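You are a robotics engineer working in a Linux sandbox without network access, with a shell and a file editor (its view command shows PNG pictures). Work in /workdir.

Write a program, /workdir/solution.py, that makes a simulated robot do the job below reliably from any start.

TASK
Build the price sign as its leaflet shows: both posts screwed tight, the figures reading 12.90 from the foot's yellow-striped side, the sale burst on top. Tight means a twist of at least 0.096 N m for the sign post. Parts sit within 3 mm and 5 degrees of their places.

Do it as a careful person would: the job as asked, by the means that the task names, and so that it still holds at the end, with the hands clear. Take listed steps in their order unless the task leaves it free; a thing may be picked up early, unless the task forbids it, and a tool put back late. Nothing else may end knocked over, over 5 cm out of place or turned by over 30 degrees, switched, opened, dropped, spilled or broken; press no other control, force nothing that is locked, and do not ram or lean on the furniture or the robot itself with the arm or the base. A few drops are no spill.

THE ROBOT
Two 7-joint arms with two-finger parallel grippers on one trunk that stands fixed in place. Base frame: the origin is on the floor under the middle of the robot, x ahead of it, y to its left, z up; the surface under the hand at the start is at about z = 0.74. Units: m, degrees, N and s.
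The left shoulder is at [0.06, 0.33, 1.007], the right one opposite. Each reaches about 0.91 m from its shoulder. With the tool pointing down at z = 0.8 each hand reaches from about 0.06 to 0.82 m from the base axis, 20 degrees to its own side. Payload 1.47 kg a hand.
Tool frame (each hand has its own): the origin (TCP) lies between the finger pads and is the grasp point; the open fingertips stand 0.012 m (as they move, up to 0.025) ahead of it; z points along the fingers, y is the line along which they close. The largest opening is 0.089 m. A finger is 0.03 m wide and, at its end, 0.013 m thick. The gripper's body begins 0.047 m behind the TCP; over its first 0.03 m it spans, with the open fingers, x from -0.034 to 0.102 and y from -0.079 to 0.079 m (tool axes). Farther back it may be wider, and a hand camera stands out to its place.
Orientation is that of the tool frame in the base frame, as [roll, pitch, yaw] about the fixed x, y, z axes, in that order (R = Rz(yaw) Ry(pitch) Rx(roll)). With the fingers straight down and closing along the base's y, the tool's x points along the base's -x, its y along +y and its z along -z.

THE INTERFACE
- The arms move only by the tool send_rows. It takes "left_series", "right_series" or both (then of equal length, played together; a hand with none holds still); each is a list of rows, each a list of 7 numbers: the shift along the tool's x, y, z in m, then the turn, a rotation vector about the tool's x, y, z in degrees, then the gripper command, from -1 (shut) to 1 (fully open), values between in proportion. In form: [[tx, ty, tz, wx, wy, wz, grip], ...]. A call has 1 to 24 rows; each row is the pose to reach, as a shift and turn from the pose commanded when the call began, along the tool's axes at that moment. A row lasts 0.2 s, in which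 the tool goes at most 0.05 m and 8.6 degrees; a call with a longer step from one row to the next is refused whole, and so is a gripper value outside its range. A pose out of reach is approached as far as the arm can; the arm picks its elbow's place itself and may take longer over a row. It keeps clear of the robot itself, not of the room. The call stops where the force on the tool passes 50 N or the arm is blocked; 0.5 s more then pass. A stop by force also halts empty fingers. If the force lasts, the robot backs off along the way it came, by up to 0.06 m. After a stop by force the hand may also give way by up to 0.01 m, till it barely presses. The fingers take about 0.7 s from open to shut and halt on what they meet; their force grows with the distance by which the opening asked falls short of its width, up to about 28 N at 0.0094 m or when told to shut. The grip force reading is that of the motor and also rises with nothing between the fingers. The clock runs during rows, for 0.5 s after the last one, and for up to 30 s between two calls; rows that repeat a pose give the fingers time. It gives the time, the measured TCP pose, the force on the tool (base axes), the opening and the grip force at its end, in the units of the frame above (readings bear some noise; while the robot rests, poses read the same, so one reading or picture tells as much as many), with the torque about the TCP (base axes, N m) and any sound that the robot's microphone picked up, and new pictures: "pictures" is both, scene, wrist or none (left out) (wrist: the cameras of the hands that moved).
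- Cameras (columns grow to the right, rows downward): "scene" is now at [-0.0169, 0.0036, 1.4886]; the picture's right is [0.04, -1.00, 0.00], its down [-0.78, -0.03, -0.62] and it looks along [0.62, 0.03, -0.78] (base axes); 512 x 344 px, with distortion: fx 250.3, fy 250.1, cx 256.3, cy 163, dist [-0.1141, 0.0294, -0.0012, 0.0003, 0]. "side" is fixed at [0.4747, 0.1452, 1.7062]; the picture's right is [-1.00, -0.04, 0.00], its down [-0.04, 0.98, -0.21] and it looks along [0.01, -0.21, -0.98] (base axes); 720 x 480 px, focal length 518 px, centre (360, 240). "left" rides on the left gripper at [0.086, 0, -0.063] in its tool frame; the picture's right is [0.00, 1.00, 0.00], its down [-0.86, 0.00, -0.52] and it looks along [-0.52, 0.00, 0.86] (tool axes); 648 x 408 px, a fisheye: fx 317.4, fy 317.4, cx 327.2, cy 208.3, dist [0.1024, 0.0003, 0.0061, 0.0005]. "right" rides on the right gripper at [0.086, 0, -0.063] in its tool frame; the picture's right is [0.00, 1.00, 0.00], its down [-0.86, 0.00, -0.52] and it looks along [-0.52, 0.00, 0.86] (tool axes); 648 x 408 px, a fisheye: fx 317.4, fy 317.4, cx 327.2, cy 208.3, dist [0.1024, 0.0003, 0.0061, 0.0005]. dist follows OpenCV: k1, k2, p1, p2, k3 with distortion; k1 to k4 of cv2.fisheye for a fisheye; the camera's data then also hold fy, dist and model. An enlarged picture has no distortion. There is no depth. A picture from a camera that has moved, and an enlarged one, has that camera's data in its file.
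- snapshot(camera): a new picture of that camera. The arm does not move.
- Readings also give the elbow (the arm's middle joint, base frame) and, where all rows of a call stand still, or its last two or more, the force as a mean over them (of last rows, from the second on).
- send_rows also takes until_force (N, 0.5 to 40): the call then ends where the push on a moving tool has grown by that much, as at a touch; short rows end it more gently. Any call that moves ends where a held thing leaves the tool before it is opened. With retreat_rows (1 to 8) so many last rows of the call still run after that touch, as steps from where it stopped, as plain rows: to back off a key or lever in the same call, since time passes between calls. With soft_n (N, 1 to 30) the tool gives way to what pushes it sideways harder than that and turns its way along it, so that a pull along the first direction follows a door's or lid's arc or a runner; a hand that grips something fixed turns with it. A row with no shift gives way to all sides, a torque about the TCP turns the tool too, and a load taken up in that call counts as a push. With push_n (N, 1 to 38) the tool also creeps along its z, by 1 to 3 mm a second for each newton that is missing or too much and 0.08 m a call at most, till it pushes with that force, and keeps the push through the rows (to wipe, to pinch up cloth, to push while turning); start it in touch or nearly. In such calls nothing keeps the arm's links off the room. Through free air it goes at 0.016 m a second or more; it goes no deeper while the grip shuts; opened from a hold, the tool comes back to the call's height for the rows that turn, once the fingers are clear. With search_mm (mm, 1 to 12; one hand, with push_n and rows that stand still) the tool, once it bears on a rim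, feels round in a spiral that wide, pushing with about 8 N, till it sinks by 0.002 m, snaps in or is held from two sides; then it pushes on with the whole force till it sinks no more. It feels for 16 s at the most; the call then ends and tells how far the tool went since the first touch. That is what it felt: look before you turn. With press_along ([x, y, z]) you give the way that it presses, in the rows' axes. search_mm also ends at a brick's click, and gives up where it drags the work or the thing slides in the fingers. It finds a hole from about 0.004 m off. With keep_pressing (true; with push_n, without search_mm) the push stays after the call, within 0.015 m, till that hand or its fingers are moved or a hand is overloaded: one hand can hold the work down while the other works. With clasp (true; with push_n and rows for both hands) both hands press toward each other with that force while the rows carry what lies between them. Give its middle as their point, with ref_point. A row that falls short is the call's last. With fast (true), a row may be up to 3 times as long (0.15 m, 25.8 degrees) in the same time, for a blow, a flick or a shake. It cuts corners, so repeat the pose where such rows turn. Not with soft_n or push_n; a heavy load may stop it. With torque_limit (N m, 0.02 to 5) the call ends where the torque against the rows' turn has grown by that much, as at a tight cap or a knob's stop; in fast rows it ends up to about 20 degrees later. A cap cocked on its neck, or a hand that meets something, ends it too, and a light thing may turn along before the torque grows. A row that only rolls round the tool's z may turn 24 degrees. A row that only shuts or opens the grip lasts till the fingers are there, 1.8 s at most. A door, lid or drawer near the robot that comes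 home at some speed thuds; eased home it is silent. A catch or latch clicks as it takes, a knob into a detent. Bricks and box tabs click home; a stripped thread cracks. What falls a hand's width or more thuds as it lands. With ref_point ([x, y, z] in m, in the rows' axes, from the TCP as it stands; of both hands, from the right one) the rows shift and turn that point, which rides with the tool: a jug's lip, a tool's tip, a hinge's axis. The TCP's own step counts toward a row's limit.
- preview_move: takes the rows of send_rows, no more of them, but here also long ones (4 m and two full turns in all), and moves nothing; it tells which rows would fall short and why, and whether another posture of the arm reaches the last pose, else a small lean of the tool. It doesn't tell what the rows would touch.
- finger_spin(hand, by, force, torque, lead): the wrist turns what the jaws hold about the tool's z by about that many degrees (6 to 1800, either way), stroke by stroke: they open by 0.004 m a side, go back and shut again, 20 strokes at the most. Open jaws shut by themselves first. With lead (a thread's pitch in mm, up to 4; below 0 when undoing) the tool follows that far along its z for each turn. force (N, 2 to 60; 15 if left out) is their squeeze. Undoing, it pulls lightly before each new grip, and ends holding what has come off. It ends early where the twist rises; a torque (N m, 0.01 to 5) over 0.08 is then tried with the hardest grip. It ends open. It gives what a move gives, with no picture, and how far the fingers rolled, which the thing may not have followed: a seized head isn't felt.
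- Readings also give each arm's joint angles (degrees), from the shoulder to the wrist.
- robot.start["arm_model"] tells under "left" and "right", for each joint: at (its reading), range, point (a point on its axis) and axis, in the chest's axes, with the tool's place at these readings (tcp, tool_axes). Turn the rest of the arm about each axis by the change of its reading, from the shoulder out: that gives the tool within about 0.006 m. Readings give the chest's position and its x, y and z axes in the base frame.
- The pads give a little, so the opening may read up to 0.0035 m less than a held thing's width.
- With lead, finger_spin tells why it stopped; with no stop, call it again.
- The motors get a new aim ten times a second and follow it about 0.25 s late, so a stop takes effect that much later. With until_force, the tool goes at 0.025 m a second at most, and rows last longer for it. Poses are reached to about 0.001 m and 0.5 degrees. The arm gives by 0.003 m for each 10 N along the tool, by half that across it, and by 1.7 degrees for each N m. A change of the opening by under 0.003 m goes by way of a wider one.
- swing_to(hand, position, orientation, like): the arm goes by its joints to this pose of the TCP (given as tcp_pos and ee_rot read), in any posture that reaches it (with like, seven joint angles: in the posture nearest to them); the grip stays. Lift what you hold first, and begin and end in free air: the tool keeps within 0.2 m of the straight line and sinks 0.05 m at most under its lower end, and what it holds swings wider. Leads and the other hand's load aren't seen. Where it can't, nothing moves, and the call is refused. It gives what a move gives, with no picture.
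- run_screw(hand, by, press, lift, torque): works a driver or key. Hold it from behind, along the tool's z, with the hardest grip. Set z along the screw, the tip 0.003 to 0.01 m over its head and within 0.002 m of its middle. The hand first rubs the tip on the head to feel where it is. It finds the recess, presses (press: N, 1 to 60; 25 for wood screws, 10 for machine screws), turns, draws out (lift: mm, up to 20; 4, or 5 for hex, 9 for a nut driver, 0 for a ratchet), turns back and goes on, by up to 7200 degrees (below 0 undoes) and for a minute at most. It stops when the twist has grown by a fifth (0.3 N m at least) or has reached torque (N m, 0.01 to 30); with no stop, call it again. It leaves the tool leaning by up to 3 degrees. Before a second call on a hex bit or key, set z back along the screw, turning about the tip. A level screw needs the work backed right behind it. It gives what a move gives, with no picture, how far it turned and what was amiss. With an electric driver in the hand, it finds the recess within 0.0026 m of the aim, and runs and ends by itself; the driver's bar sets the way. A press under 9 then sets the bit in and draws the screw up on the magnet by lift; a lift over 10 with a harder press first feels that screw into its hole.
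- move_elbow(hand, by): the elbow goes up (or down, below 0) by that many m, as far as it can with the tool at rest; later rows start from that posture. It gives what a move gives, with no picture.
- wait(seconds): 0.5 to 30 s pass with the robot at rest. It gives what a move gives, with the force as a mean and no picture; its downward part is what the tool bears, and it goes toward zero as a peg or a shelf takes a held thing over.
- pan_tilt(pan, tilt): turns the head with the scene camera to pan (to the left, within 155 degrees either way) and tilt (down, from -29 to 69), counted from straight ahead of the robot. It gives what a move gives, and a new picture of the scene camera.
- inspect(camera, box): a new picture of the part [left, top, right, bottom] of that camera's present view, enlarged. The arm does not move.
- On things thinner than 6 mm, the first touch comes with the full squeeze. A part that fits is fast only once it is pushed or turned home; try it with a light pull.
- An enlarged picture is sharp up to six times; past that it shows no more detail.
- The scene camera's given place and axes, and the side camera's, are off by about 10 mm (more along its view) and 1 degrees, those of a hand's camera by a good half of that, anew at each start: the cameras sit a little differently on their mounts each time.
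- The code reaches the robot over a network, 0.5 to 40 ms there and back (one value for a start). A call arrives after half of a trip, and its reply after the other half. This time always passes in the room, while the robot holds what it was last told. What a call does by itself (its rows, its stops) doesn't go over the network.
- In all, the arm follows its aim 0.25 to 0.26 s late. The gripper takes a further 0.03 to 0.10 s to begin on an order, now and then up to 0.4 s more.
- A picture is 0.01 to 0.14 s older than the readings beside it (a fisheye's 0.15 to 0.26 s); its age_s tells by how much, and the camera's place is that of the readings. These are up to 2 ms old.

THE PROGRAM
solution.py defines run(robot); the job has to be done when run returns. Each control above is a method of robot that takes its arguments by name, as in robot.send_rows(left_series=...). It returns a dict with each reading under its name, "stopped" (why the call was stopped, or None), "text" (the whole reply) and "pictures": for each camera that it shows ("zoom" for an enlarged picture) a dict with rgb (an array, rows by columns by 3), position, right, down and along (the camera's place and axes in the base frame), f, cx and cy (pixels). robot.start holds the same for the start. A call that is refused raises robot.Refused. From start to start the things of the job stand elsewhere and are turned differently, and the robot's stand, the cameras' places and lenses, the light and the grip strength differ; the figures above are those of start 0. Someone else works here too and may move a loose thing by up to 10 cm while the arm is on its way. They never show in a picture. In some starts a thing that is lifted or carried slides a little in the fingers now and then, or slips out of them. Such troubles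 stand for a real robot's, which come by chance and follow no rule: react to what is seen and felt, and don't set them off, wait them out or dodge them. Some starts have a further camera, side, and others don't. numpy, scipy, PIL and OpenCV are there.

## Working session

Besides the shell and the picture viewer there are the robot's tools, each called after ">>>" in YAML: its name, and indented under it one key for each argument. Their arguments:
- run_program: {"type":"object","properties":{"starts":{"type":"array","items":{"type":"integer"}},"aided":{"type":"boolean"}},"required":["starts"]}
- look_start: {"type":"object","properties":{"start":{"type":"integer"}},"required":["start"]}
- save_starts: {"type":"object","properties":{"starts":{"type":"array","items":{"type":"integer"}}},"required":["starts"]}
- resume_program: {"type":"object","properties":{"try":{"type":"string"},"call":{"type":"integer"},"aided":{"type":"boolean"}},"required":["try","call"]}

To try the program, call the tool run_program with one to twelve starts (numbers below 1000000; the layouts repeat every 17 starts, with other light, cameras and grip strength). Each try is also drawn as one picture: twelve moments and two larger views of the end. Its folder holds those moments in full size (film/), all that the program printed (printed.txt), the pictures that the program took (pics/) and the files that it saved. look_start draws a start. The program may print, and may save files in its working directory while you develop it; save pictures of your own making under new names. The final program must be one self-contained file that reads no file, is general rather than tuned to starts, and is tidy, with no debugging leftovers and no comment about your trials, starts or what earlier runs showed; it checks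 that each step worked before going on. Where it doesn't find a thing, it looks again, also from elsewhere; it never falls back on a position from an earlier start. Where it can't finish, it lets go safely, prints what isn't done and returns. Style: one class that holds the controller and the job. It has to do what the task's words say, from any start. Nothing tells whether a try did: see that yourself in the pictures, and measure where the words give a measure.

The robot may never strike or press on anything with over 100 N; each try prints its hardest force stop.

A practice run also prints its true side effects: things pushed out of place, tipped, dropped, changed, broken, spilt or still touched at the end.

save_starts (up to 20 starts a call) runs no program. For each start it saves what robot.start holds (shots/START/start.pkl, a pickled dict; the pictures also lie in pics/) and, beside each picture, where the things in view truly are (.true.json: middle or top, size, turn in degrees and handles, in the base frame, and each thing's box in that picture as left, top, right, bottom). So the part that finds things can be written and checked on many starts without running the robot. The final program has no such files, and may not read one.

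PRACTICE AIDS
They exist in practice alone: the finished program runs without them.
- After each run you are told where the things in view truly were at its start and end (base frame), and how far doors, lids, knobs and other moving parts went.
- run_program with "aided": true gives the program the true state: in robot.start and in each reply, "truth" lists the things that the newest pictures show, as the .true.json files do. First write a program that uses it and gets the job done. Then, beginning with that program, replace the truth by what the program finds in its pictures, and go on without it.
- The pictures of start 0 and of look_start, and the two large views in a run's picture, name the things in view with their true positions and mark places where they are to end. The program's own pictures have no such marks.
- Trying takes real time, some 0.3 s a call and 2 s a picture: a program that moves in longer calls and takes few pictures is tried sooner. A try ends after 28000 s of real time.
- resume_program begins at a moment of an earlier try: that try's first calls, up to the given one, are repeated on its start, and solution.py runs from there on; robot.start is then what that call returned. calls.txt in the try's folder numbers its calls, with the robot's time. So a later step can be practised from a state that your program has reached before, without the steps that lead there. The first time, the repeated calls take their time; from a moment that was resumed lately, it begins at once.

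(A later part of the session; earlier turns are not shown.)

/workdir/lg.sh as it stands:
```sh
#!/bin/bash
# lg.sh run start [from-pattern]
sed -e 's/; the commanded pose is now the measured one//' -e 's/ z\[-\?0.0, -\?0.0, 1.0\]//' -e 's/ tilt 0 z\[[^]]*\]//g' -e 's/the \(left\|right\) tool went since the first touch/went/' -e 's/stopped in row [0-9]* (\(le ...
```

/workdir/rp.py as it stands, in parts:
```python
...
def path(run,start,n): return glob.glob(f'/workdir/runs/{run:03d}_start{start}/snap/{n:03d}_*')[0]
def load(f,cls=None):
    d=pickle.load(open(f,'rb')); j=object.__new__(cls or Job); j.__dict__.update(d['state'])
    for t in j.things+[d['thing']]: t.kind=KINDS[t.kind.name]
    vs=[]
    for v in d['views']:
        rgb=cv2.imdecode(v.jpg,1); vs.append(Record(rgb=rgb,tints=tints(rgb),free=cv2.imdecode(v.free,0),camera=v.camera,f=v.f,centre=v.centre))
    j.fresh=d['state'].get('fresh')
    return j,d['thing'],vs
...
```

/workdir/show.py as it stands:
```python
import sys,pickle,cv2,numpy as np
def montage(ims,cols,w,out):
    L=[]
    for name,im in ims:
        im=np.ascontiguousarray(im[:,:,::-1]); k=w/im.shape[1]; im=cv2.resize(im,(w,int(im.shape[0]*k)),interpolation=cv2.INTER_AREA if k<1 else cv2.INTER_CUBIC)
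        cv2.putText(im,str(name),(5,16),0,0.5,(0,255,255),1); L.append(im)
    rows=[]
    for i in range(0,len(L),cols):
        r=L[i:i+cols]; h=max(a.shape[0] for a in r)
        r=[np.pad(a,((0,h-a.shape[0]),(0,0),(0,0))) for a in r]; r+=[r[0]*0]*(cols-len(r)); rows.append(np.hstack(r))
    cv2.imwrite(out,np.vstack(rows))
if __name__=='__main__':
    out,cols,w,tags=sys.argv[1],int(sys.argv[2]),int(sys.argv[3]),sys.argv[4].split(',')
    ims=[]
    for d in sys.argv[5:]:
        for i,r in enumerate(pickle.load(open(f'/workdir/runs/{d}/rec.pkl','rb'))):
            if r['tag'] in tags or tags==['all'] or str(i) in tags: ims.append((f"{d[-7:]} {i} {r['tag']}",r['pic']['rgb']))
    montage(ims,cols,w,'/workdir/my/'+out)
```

>>> run_program:
  starts: [0,2,3,5]
  aided: true

```text
start 0: the program ran to its end; ended at 560 s after 373 calls; force stops 0; side effects: none; picture: runs/017_start0/film.png
truly, at the start (base frame, m): sign foot middle [0.521, 0.07, 0.754], turned 167.0 degrees; figure rail middle [0.541, -0.136, 0.759], turned -46.0 degrees; figure one tile middle [0.412, -0.078, 0.776], turned -45.0 degrees; figure two tile middle [0.554, -0.22, 0.776], turned -45.0 degrees; figure nine tile middle [0.365, -0.03, 0.776], turned -45.0 degrees; figure zero tile middle [0.46, -0.125, 0.776], turned -45.0 degrees; sale burst middle [0.714, -0.099, 0.812], turned -45.0 degrees; sign post middle [0.401, 0.139, 0.789], turned -45.0 degrees; sign post middle [0.457, 0.196, 0.789], turned -45.0 degrees; figure seven tile middle [0.507, -0.172, 0.776], turned -45.0 degrees; figure five tile middle [0.318, 0.017, 0.776], turned -45.0 degrees; price sign leaflet middle [0.727, 0.207, 0.873], turned -47.0 degrees
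truly, at the end (base frame, m): sign foot middle [0.521, 0.07, 0.754], turned 167.0 degrees; figure rail middle [0.541, -0.136, 0.759], turned -46.0 degrees; figure one tile middle [0.413, -0.077, 0.776], turned 135.0 degrees; figure two tile middle [0.554, -0.22, 0.776], turned -45.0 degrees; figure nine tile middle [0.365, -0.03, 0.776], turned 135.0 degrees; figure zero tile middle [0.46, -0.125, 0.776], turned -45.0 degrees; sale burst middle [0.633, 0.065, 0.757], turned -64.0 degrees; sign post middle [0.402, 0.139, 0.789], turned 4.0 degrees; sign post middle [0.457, 0.196, 0.789], turned -45.0 degrees; figure seven tile middle [0.507, -0.172, 0.776], turned -45.0 degrees
truly, parts that move: pink tray left inner wall turns from 90 (shut) to 0 (open) degrees: 0 at the start, 0 to 0 on the way, 0 at the end; pink tray left wall top turns from 90 (shut) to 0 (open) degrees: 0 at the start, 0 to 0 on the way, 0 at the end; pink tray left outer wall turns from 90 (shut) to 0 (open) degrees: 0 at the start, 0 to 0 on the way, 0 at the end; pink tray left front ear turns from 90 (shut) to 0 (open) degrees: 0 at the start, 0 to 0 on the way, 0 at the end; pink tray left back ear turns from 90 (shut) to 0 (open) degrees: 0 at the start, 0 to 0 on the way, 0 at the end; pink tray front wall turns from 90 (shut) to 0 (open) degrees: 0 at the start, 0 to 0 on the way, 0 at the end

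start 2: the program ran to its end; ended at 534 s after 339 calls; force stops 0; side effects: none; picture: runs/017_start2/film.png
truly, at the start (base frame, m): sign foot middle [0.615, 0.15, 0.754], turned -38.0 degrees; figure rail middle [0.471, 0.038, 0.759], turned -49.0 degrees; figure one tile middle [0.412, -0.007, 0.776], turned -45.0 degrees; figure two tile middle [0.554, -0.149, 0.776], turned -45.0 degrees; figure nine tile middle [0.365, 0.04, 0.776], turned -45.0 degrees; figure zero tile middle [0.46, -0.054, 0.776], turned -45.0 degrees; sale burst middle [0.714, -0.029, 0.812], turned -45.0 degrees; sign post middle [0.401, 0.21, 0.789], turned -45.0 degrees; sign post middle [0.458, 0.267, 0.789], turned -45.0 degrees; figure seven tile middle [0.507, -0.102, 0.776], turned -45.0 degrees; figure five tile middle [0.318, 0.088, 0.776], turned -45.0 degrees; price sign leaflet middle [0.765, 0.26, 0.873], turned -43.0 degrees; pink tray left inner wall middle [0.765, -0.246, 0.741], turned to 0.0 degrees (shut 90.0, open 0.0)
truly, at the end (base frame, m): sign foot middle [0.615, 0.15, 0.754], turned -38.0 degrees; figure rail middle [0.47, 0.038, 0.759], turned -49.0 degrees; figure one tile middle [0.412, -0.006, 0.776], turned 135.0 degrees; figure two tile middle [0.554, -0.149, 0.776], turned -45.0 degrees; figure nine tile middle [0.365, 0.039, 0.776], turned -45.0 degrees; figure zero tile middle [0.46, -0.054, 0.776], turned -45.0 degrees; sale burst middle [0.715, -0.028, 0.812], turned 135.0 degrees; sign post middle [0.425, 0.217, 0.758], turned -130.0 degrees; sign post middle [0.458, 0.267, 0.789], turned -45.0 degrees; figure five tile middle [0.318, 0.088, 0.776], turned -45.0 degrees
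truly, parts that move: pink tray left inner wall turns from 90 (shut) to 0 (open) degrees: 0 at the start, 0 to 0 on the way, 0 at the end; pink tray left wall top turns from 90 (shut) to 0 (open) degrees: 0 at the start, 0 to 0 on the way, 0 at the end; pink tray left front ear turns from 90 (shut) to 0 (open) degrees: 0 at the start, 0 to 0 on the way, 0 at the end; pink tray left outer wall turns from 90 (shut) to 0 (open) degrees: 0 at the start, 0 to 0 on the way, 0 at the end; pink tray left back ear turns from 90 (shut) to 0 (open) degrees: 0 at the start, 0 to 0 on the way, 0 at the end

start 3: the program ran to its end; ended at 777 s after 523 calls; force stops 0; side effects: none; picture: runs/017_start3/film.png
truly, at the start (base frame, m): sign foot middle [0.606, 0.095, 0.754], turned -64.0 degrees; figure rail middle [0.635, -0.127, 0.759], turned 125.0 degrees; figure one tile middle [0.448, -0.042, 0.776], turned -45.0 degrees; figure two tile middle [0.59, -0.184, 0.776], turned -45.0 degrees; figure nine tile middle [0.4, 0.005, 0.776], turned -45.0 degrees; figure zero tile middle [0.495, -0.09, 0.776], turned -45.0 degrees; sale burst middle [0.749, -0.064, 0.812], turned -45.0 degrees; sign post middle [0.436, 0.175, 0.789], turned -45.0 degrees; sign post middle [0.493, 0.231, 0.789], turned -45.0 degrees; figure seven tile middle [0.542, -0.137, 0.776], turned -45.0 degrees; figure five tile middle [0.353, 0.052, 0.776], turned -45.0 degrees; pink tray left inner wall middle [0.8, -0.281, 0.741], turned to 0.0 degrees (shut 90.0, open 0.0)
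truly, at the end (base frame, m): sign foot middle [0.606, 0.095, 0.754], turned -64.0 degrees; figure rail middle [0.635, -0.127, 0.759], turned 125.0 degrees; figure one tile middle [0.448, -0.043, 0.776], turned -45.0 degrees; figure two tile middle [0.59, -0.184, 0.776], turned -45.0 degrees; figure nine tile middle [0.4, 0.004, 0.776], turned -45.0 degrees; figure zero tile middle [0.495, -0.09, 0.776], turned -45.0 degrees; sale burst middle [0.732, 0.02, 0.742], turned -40.0 degrees; sign post middle [0.52, 0.06, 0.781], turned 146.0 degrees; sign post middle [0.493, 0.231, 0.789], turned -45.0 degrees; figure five tile middle [0.353, 0.052, 0.776], turned -45.0 degrees
truly, parts that move: pink tray left inner wall turns from 90 (shut) to 0 (open) degrees: 0 at the start, 0 to 0 on the way, 0 at the end; pink tray left wall top turns from 90 (shut) to 0 (open) degrees: 0 at the start, 0 to 0 on the way, 0 at the end; pink tray left front ear turns from 90 (shut) to 0 (open) degrees: 0 at the start, 0 to 0 on the way, 0 at the end; pink tray left outer wall turns from 90 (shut) to 0 (open) degrees: 0 at the start, 0 to 0 on the way, 0 at the end; pink tray left back ear turns from 90 (shut) to 0 (open) degrees: 0 at the start, 0 to 0 on the way, 0 at the end

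start 5: the program ran to its end; ended at 437 s after 258 calls; force stops 0; side effects: none; picture: runs/017_start5/film.png
truly, at the start (base frame, m): sign foot middle [0.633, 0.057, 0.754], turned 105.0 degrees; figure rail middle [0.537, -0.015, 0.759], turned 136.0 degrees; figure one tile middle [0.483, -0.078, 0.776], turned -45.0 degrees; figure two tile middle [0.625, -0.22, 0.776], turned -45.0 degrees; figure nine tile middle [0.436, -0.03, 0.776], turned -45.0 degrees; figure zero tile middle [0.53, -0.125, 0.776], turned -45.0 degrees; sale burst middle [0.784, -0.099, 0.812], turned -45.0 degrees; sign post middle [0.472, 0.139, 0.789], turned -45.0 degrees; sign post middle [0.528, 0.196, 0.789], turned -45.0 degrees; figure five tile middle [0.388, 0.017, 0.776], turned -45.0 degrees; figure seven tile middle [0.578, -0.172, 0.776], turned -45.0 degrees
truly, at the end (base frame, m): sign foot middle [0.633, 0.057, 0.754], turned 105.0 degrees; figure rail middle [0.536, -0.016, 0.759], turned 137.0 degrees; figure one tile middle [0.555, -0.099, 0.747], turned -156.0 degrees; figure two tile middle [0.625, -0.22, 0.776], turned -45.0 degrees; figure nine tile middle [0.43, 0.05, 0.742], turned 164.0 degrees; figure zero tile middle [0.53, -0.125, 0.776], turned -45.0 degrees; sale burst middle [0.752, -0.006, 0.742], turned -41.0 degrees; sign post middle [0.471, 0.14, 0.789], turned 151.0 degrees; sign post middle [0.528, 0.196, 0.789], turned -45.0 degrees
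truly, parts that move: pink tray left inner wall turns from 90 (shut) to 0 (open) degrees: 0 at the start, 0 to 0 on the way, 0 at the end; pink tray left wall top turns from 90 (shut) to 0 (open) degrees: 0 at the start, 0 to 0 on the way, 0 at the end; pink tray left front ear turns from 90 (shut) to 0 (open) degrees: 0 at the start, 0 to 0 on the way, 0 at the end; pink tray left outer wall turns from 90 (shut) to 0 (open) degrees: 0 at the start, 0 to 0 on the way, 0 at the end; pink tray left back ear turns from 90 (shut) to 0 (open) degrees: 0 at the start, 0 to 0 on the way, 0 at the end
```

```bash
cd /workdir && cat > jg.sh <<'EOF'
#!/bin/bash
for s in "${@:2}"; do echo "== $s"; ./lg.sh $1 $s 200 | awk '/DROP/{p=1} p{print} /RESCUED|FAILED/{p=0}' | grep -v "touch\|heard\|conf .* None" | sed -e 's/^[0-9]* c[0-9]* \[[0-9]*\] //' -e 's/\(\.[0-9]\)[0-9]*/\1/g' | cut -c1-165; done
EOF
chmod +x jg.sh; ./jg.sh 17 0 2 3 5
```

```text
== 0
DROP tile1 [525.5 2.5 870.6] yaw -26.9 z[-0.0, 0.0, 1.0]
exam 6 tile1 r True 3 share 0.8 [437.6 49.4 812. ] yaw 150.1 z[-0.0, -0.0, -1.0] | err [-0.4 -0.6 -1. ] 0.1 tilt 180 z[0.7, 0.8]
TAKE tile1 right cost 29.4 rest [ 619.8 -280.2 742.2] yaw 135.1 z[0.0, -1.0, 0.0] side lean 130
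gauge 7 tile1 True share 0.8 [-0. -0.7 -1. ] [-3.4 0. -0. ] | err [-0.3 -0.1 -1.3] 0.2 tilt 90 z[0.7, 0.7]
lower tile1 True off [-0.2 -0.9 -0.3]
exam 8 tile1 r True 3 share 0.6 [ 620. -280.1 742.3] yaw 134.7 z[-0.0, -1.0, -0.0] | err [0.1 0.2 0.3] -0.3 tilt 90 z[0.7, 0.7]
TAKE tile1 right cost 14.0 rest [412.5 -77.5 748. ] yaw 135.1 side lean 40
gauge 9 tile1 False share 0.0 [0. 0. 0.] [ 0. -0. -0.] | err [-0.1 -0.5 1. ] 0.7 tilt 1 z[0.7, 0.8]
lower tile1 True off [-0.4 -0.2 1.2]
exam 10 tile1 r True 2 share 0.9 [412.6 -77.5 748. ] yaw 135.1 z[-0.0, 0.0, 1.0] | err [-0.1 0. -0. ] 0.1 tilt 2 z[0.7, 0.8]
RESCUED tile1 2
DROP tile9 [431.2 27.8 863.6] yaw -79.4
exam 12 tile9 r True 3 share 0.6 [445. -28.5 742.3] yaw 14.3 z[0.0, -1.0, 0.0] | err [ 0.1 -0.4 0.3] 0.3 tilt 90 z[0.7, 0.7]
TAKE tile9 right cost 26.5 rest [ 619.8 -280.2 742.2] yaw 135.1 z[0.0, -1.0, 0.0] side lean 80
gauge 13 tile9 True share 0.6 [-0. -0.2 -0.6] [-2.3 0. 0. ] | err [ 0.1 -0.5 -1. ] 0.1 tilt 90 z[0.7, 0.7]
lower tile9 True off [-0.4 0.6 -0.1]
exam 14 tile9 r True 2 share 0.9 [ 619.5 -280.2 742.3] yaw 135.1 z[-0.0, -1.0, 0.0] | err [-0.2 0. 0.3] 0.1 tilt 90 z[0.7, 0.7]
TAKE tile9 right cost 14.7 rest [365.1 -30.2 748. ] yaw 135.1 side lean 40
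gauge 15 tile9 False share 0.0 [0. 0. 0.] [ 0. -0. -0.] | err [ 0.6 -0.3 1.3] -0.6
lower tile9 True off [-0.5 -0.3 0.6]
exam 16 tile9 r True 2 share 0.9 [365.1 -30.5 748. ] yaw 135.1 | err [-0.4 0.4 -0. ] 0.1
RESCUED tile9 2
DROP burst [559.6 32.1 897.5] yaw 131.8 z[-0.0, 0.0, 1.0]
exam 18 burst r True 3 share 0.9 [576.4 36.3 770.9] yaw 115.8 z[0.1, 0.9, -0.2] | err [-0.5 0.3 0.6] -0.2 tilt 102 z[0.7, 0.7]
FAILED burst no plan
DROP post [506.8 91.4 815.9] yaw 54.5
exam 20 post l True 3 share 0.5 [507.3 92.8 756. ] yaw 15.0 | err [ 0.5 0.7 -0.5] 0.0
TAKE post left cost 5.0 rest [401.1 139.6 748. ] yaw 45.3 firm lean 0
lower post True off [ 0.7 -0.1 -1.2]
exam 21 post l True 2 share 0.7 [401.6 139.5 748. ] yaw 45.3 | err [0.1 0.6 0.5] 0.0
RESCUED post 1
== 2
DROP tile1 [456. 56.4 842.7] yaw -29.1
exam 6 tile1 r True 3 share 0.8 [478.3 193.2 742.3] yaw 131.8 z[-0.0, -1.0, 0.0] | err [ 0.4 -0.5 0.3] -0.2 tilt 90 z[0.7, 0.7]
TAKE tile1 right cost 15.2 rest [412.8 -6.8 748. ] yaw 135.1 side lean 40
! REFUSED swing_to it found no way there; nothing moved
gauge 7 tile1 False share 0.0 [0. 0. 0.] [ 0. -0. -0.] | err [ 0. 0.1 -0.3] 0.4
lower tile1 True off [0.3 0.1 0.1]
exam 8 tile1 r True 2 share 0.9 [412.3 -6.6 748. ] yaw 135.1 z[0.0, -0.0, 1.0] | err [-0.6 0.4 -0. ] 0.1
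RESCUED tile1 1
DROP tile9 [453.6 69.4 843.5] yaw -57.5 z[0.0, 0.0, 1.0]
exam 10 tile9 r True 3 share 0.7 [484.4 80.6 742.3] yaw -75.2 z[0.0, -1.0, -0.0] | err [ 0.5 -0.2 0.3] -0.2 tilt 90 z[0.7, 0.7]
TAKE tile9 left cost 14.6 rest [365.4 40.5 748. ] yaw -44.9 side lean 70
gauge 11 tile9 True share 0.9 [-0. 0.6 -0.4] [ 0.8 -0. 0. ] | err [0.6 0.4 0.4] 0.1
lower tile9 True off [0.6 0.4 0.3]
exam 12 tile9 l True 2 share 0.9 [365.9 40.4 748. ] yaw -44.9 z[-0.0, 0.0, 1.0] | err [-0.3 0.5 -0. ] 0.1 tilt 2 z[0.7, 0.8]
RESCUED tile9 1
DROP burst [628.8 127.7 904.8] yaw -59.3 z[0.0, 0.0, 1.0]
exam 14 burst l True 3 share 0.8 [641.1 126.2 769.8] yaw -63.0 z[-0.0, 0.9, -0.2] | err [-0.3 0.1 -0.1] -0.0 tilt 102 z[0.7, 0.7]
TAKE burst right cost 15.8 rest [711.4 -30.8 748. ] yaw 135.2 side lean 50
gauge 15 burst False share 0.1 [-0. -0. 0.] [-0. 0. -0.] | err [-0.3 0.9 -1.5] 1.3 tilt 3 z[0.8, 0.9]
lower burst True off [-0.1 0.7 -1.3]
exam 16 burst r True 2 share 0.9 [711.8 -31.4 747.9] yaw 135.2 z[0.0, 0.0, 1.0] | err [-0.1 0.3 0.3] 0.2 tilt 4 z[0.7, 0.8]
RESCUED burst 1
DROP post [460.6 201.6 812.7] yaw 11.6 z[-0.0, 0.0, 1.0]
exam 18 post l True 3 share 0.4 [456.7 190.4 758. ] yaw -33.1 z[1.0, -0.0, 0.0] | err [-0.2 -0.1 -0. ] 0.0 tilt 90 z[0.7, 0.7]
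FAILED post no plan
== 3
DROP tile1 [468.3 -6.5 828.1] yaw -23.7 z[-0.0, -0.0, 1.0]
exam 6 tile1 l True 3 share 0.6 [468. -5.6 740. ] yaw -27.5 | err [-0.2 0.3 0. ] 0.5
TAKE tile1 left cost 5.0 rest [447.7 -42.4 748. ] yaw -44.8 firm lean 0
gauge 7 tile1 True share 0.8 [-0. -0. 0.1] [-0. 0. 0.] | err [-0.5 -0.7 0.2] 0.4
lower tile1 True off [ 0.1 -0.2 0.2]
exam 8 tile1 l True 2 share 0.8 [448.3 -42.4 748. ] yaw -44.8 | err [-0.2 0.5 -0. ] 0.2
RESCUED tile1 1
DROP tile9 [552.1 45.5 877.5] yaw -14.5
exam 10 tile9 r True 3 share 0.9 [528.8 58. 742.3] yaw -70.1 z[-0.0, -0.9, 0.3] | err [0.2 0.4 0.2] -0.1 tilt 68 z[0.7, 0.7]
TAKE tile9 left cost 12.5 rest [400.2 4.9 748. ] yaw -44.8 side lean 40
gauge 11 tile9 True share 0.9 [ 0. 0.7 -2.5] [ 1.1 -0. -0. ] | err [ 0. 0.1 -1.5] 0.1
lower tile9 True off [ 0.3 0.7 -1.6]
exam 12 tile9 l True 2 share 0.9 [400.9 5.2 748. ] yaw -44.8 z[-0.0, 0.0, 1.0] | err [-0.2 1.1 -0. ] 0.2
RESCUED tile9 1
DROP burst [710.7 -13.1 853.9] yaw 124.6 z[0.0, -0.0, 1.0]
exam 14 burst l True 3 share 0.9 [690.9 -29.6 742. ] yaw 140.0 z[-0.0, 1.0, -0.0] | err [ 0.4 -0.2 0. ] -0.0 tilt 90 z[0.7, 0.7]
FAILED burst no plan
DROP post [552.7 153.2 817.3] yaw 38.5 z[-0.0, -0.0, 1.0]
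exam 16 post l True 3 share 0.6 [553.7 150.5 756. ] yaw 7.5 | err [-0.2 0.5 -0.5] 0.0
TAKE post left cost 5.0 rest [520. 60. 740.] yaw -164.8 firm lean 0
lower post True off [-0.1 -0.2 -1.5]
exam 17 post l True 2 share 0.7 [520.3 61.5 740. ] yaw -164.8 | err [ 0.5 -0.7 0.5] 0.0
TAKE post left cost 5.0 rest [520. 60. 740.] yaw -164.8 firm lean 0
lower post True off [-0.4 -0.2 -0.7]
exam 18 post l True 2 share 0.7 [519.6 60.3 740. ] yaw -164.8 | err [ 0.3 -0.4 0.5] 0.0
TAKE post left cost 5.0 rest [520. 60. 740.] yaw -164.8 firm lean 0
lower post True off [-0.2 0.3 0.4]
exam 19 post l True 2 share 0.7 [519.8 59.9 740. ] yaw -164.8 | err [0.2 0. 0.5] 0.0
TAKE post left cost 5.0 rest [520. 60. 740.] yaw -164.8 firm lean 0
lower post True off [-1. 0.2 -0.7]
exam 20 post l True 2 share 0.7 [520.7 60.3 740. ] yaw -164.8 | err [ 0.2 -0.4 0.5] 0.0
TAKE post left cost 5.0 rest [520. 60. 740.] yaw -164.8 firm lean 0
lower post True off [-0. -0.1 0. ]
exam 21 post l True 2 share 0.7 [519.9 60.5 740. ] yaw -164.8 | err [ 0. -0.5 0.5] 0.0
TAKE post left cost 5.0 rest [520. 60. 740.] yaw -164.8 firm lean 0
lower post True off [-0.2 0.1 0.5]
exam 22 post l True 2 share 0.7 [519.9 60.1 740. ] yaw -164.8 | err [ 0.1 -0.1 0.5] 0.0
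TAKE post left cost 5.0 rest [520. 60. 740.] yaw -164.8 firm lean 0
lower post True off [-0.4 0.9 -0.3]
exam 23 post l True 2 share 0.7 [520. 59.6 740. ] yaw -164.8 | err [-0.2 -0.6 0.5] 0.0
TAKE post left cost 5.0 rest [520. 60. 740.] yaw -164.8 firm lean 0
lower post True off [ 0.3 -0.1 0.3]
exam 24 post l True 2 share 0.8 [519.6 60.1 740. ] yaw -164.8 | err [ 0.3 -0.2 0.5] 0.0
TAKE post left cost 5.0 rest [520. 60. 740.] yaw -164.8 firm lean 0
lower post True off [-0.2 -0.1 0.3]
FAILED post rounds
== 5
DROP tile1 [610.3 -34. 882.7] yaw -69.9
exam 6 tile1 l True 3 share 0.8 [544.1 -73.8 746.9] yaw -156.9 z[0.3, -0.9, 0.0] | err [ 0.6 -0.2 1.8] -0.9 tilt 86 z[0.7, 0.7]
FAILED tile1 no plan
DROP tile9 [462.2 -13.6 825.6] yaw -85.3
exam 8 tile9 l True 3 share 0.6 [438.1 77. 742.3] yaw 163.7 z[-0.0, -1.0, -0.0] | err [0.2 0.1 0.3] -0.3 tilt 90 z[0.7, 0.7]
FAILED tile9 no plan
DROP burst [721.9 -34.7 862.5] yaw 135.3 z[0.0, 0.0, 1.0]
exam 10 burst l True 3 share 0.9 [709.4 -54.5 742. ] yaw 138.8 z[-0.0, 1.0, 0.0] | err [-0.1 0. 0. ] -0.2 tilt 90 z[0.7, 0.7]
FAILED burst no plan
DROP post [586. 48.7 816.1] yaw 15.8 z[-0.0, -0.0, 1.0]
exam 12 post l True 3 share 0.4 [572.4 63.8 749.5] yaw 21.1 z[1.0, -0.0, 0.1] | err [-0.2 -0. -0.5] 0.0 tilt 83 z[0.7, 0.7]
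TAKE post right cost 13.6 rest [471.8 139.7 748. ] yaw 135.1 side lean 50
lower post True off [-0.3 0.3 0.3]
exam 13 post r True 2 share 0.8 [471.6 139.9 748. ] yaw 45.1 | err [ 0.3 -0.5 0.5] 0.0
RESCUED post 1
```

```bash
cd /workdir && python - <<'EOF'
from rp import *
ims=[]
for r,s,n in [(17,0,18),(17,2,18),(17,3,14),(17,5,6),(17,5,8),(17,5,10)]:
    j,t,vs=load(path(r,s,n))
    for v in vs[-2:]: ims.append((f'{s}:{n}',v.rgb))
montage(ims,4,400,'my/a.png')
EOF
```

```text
(no output)
```

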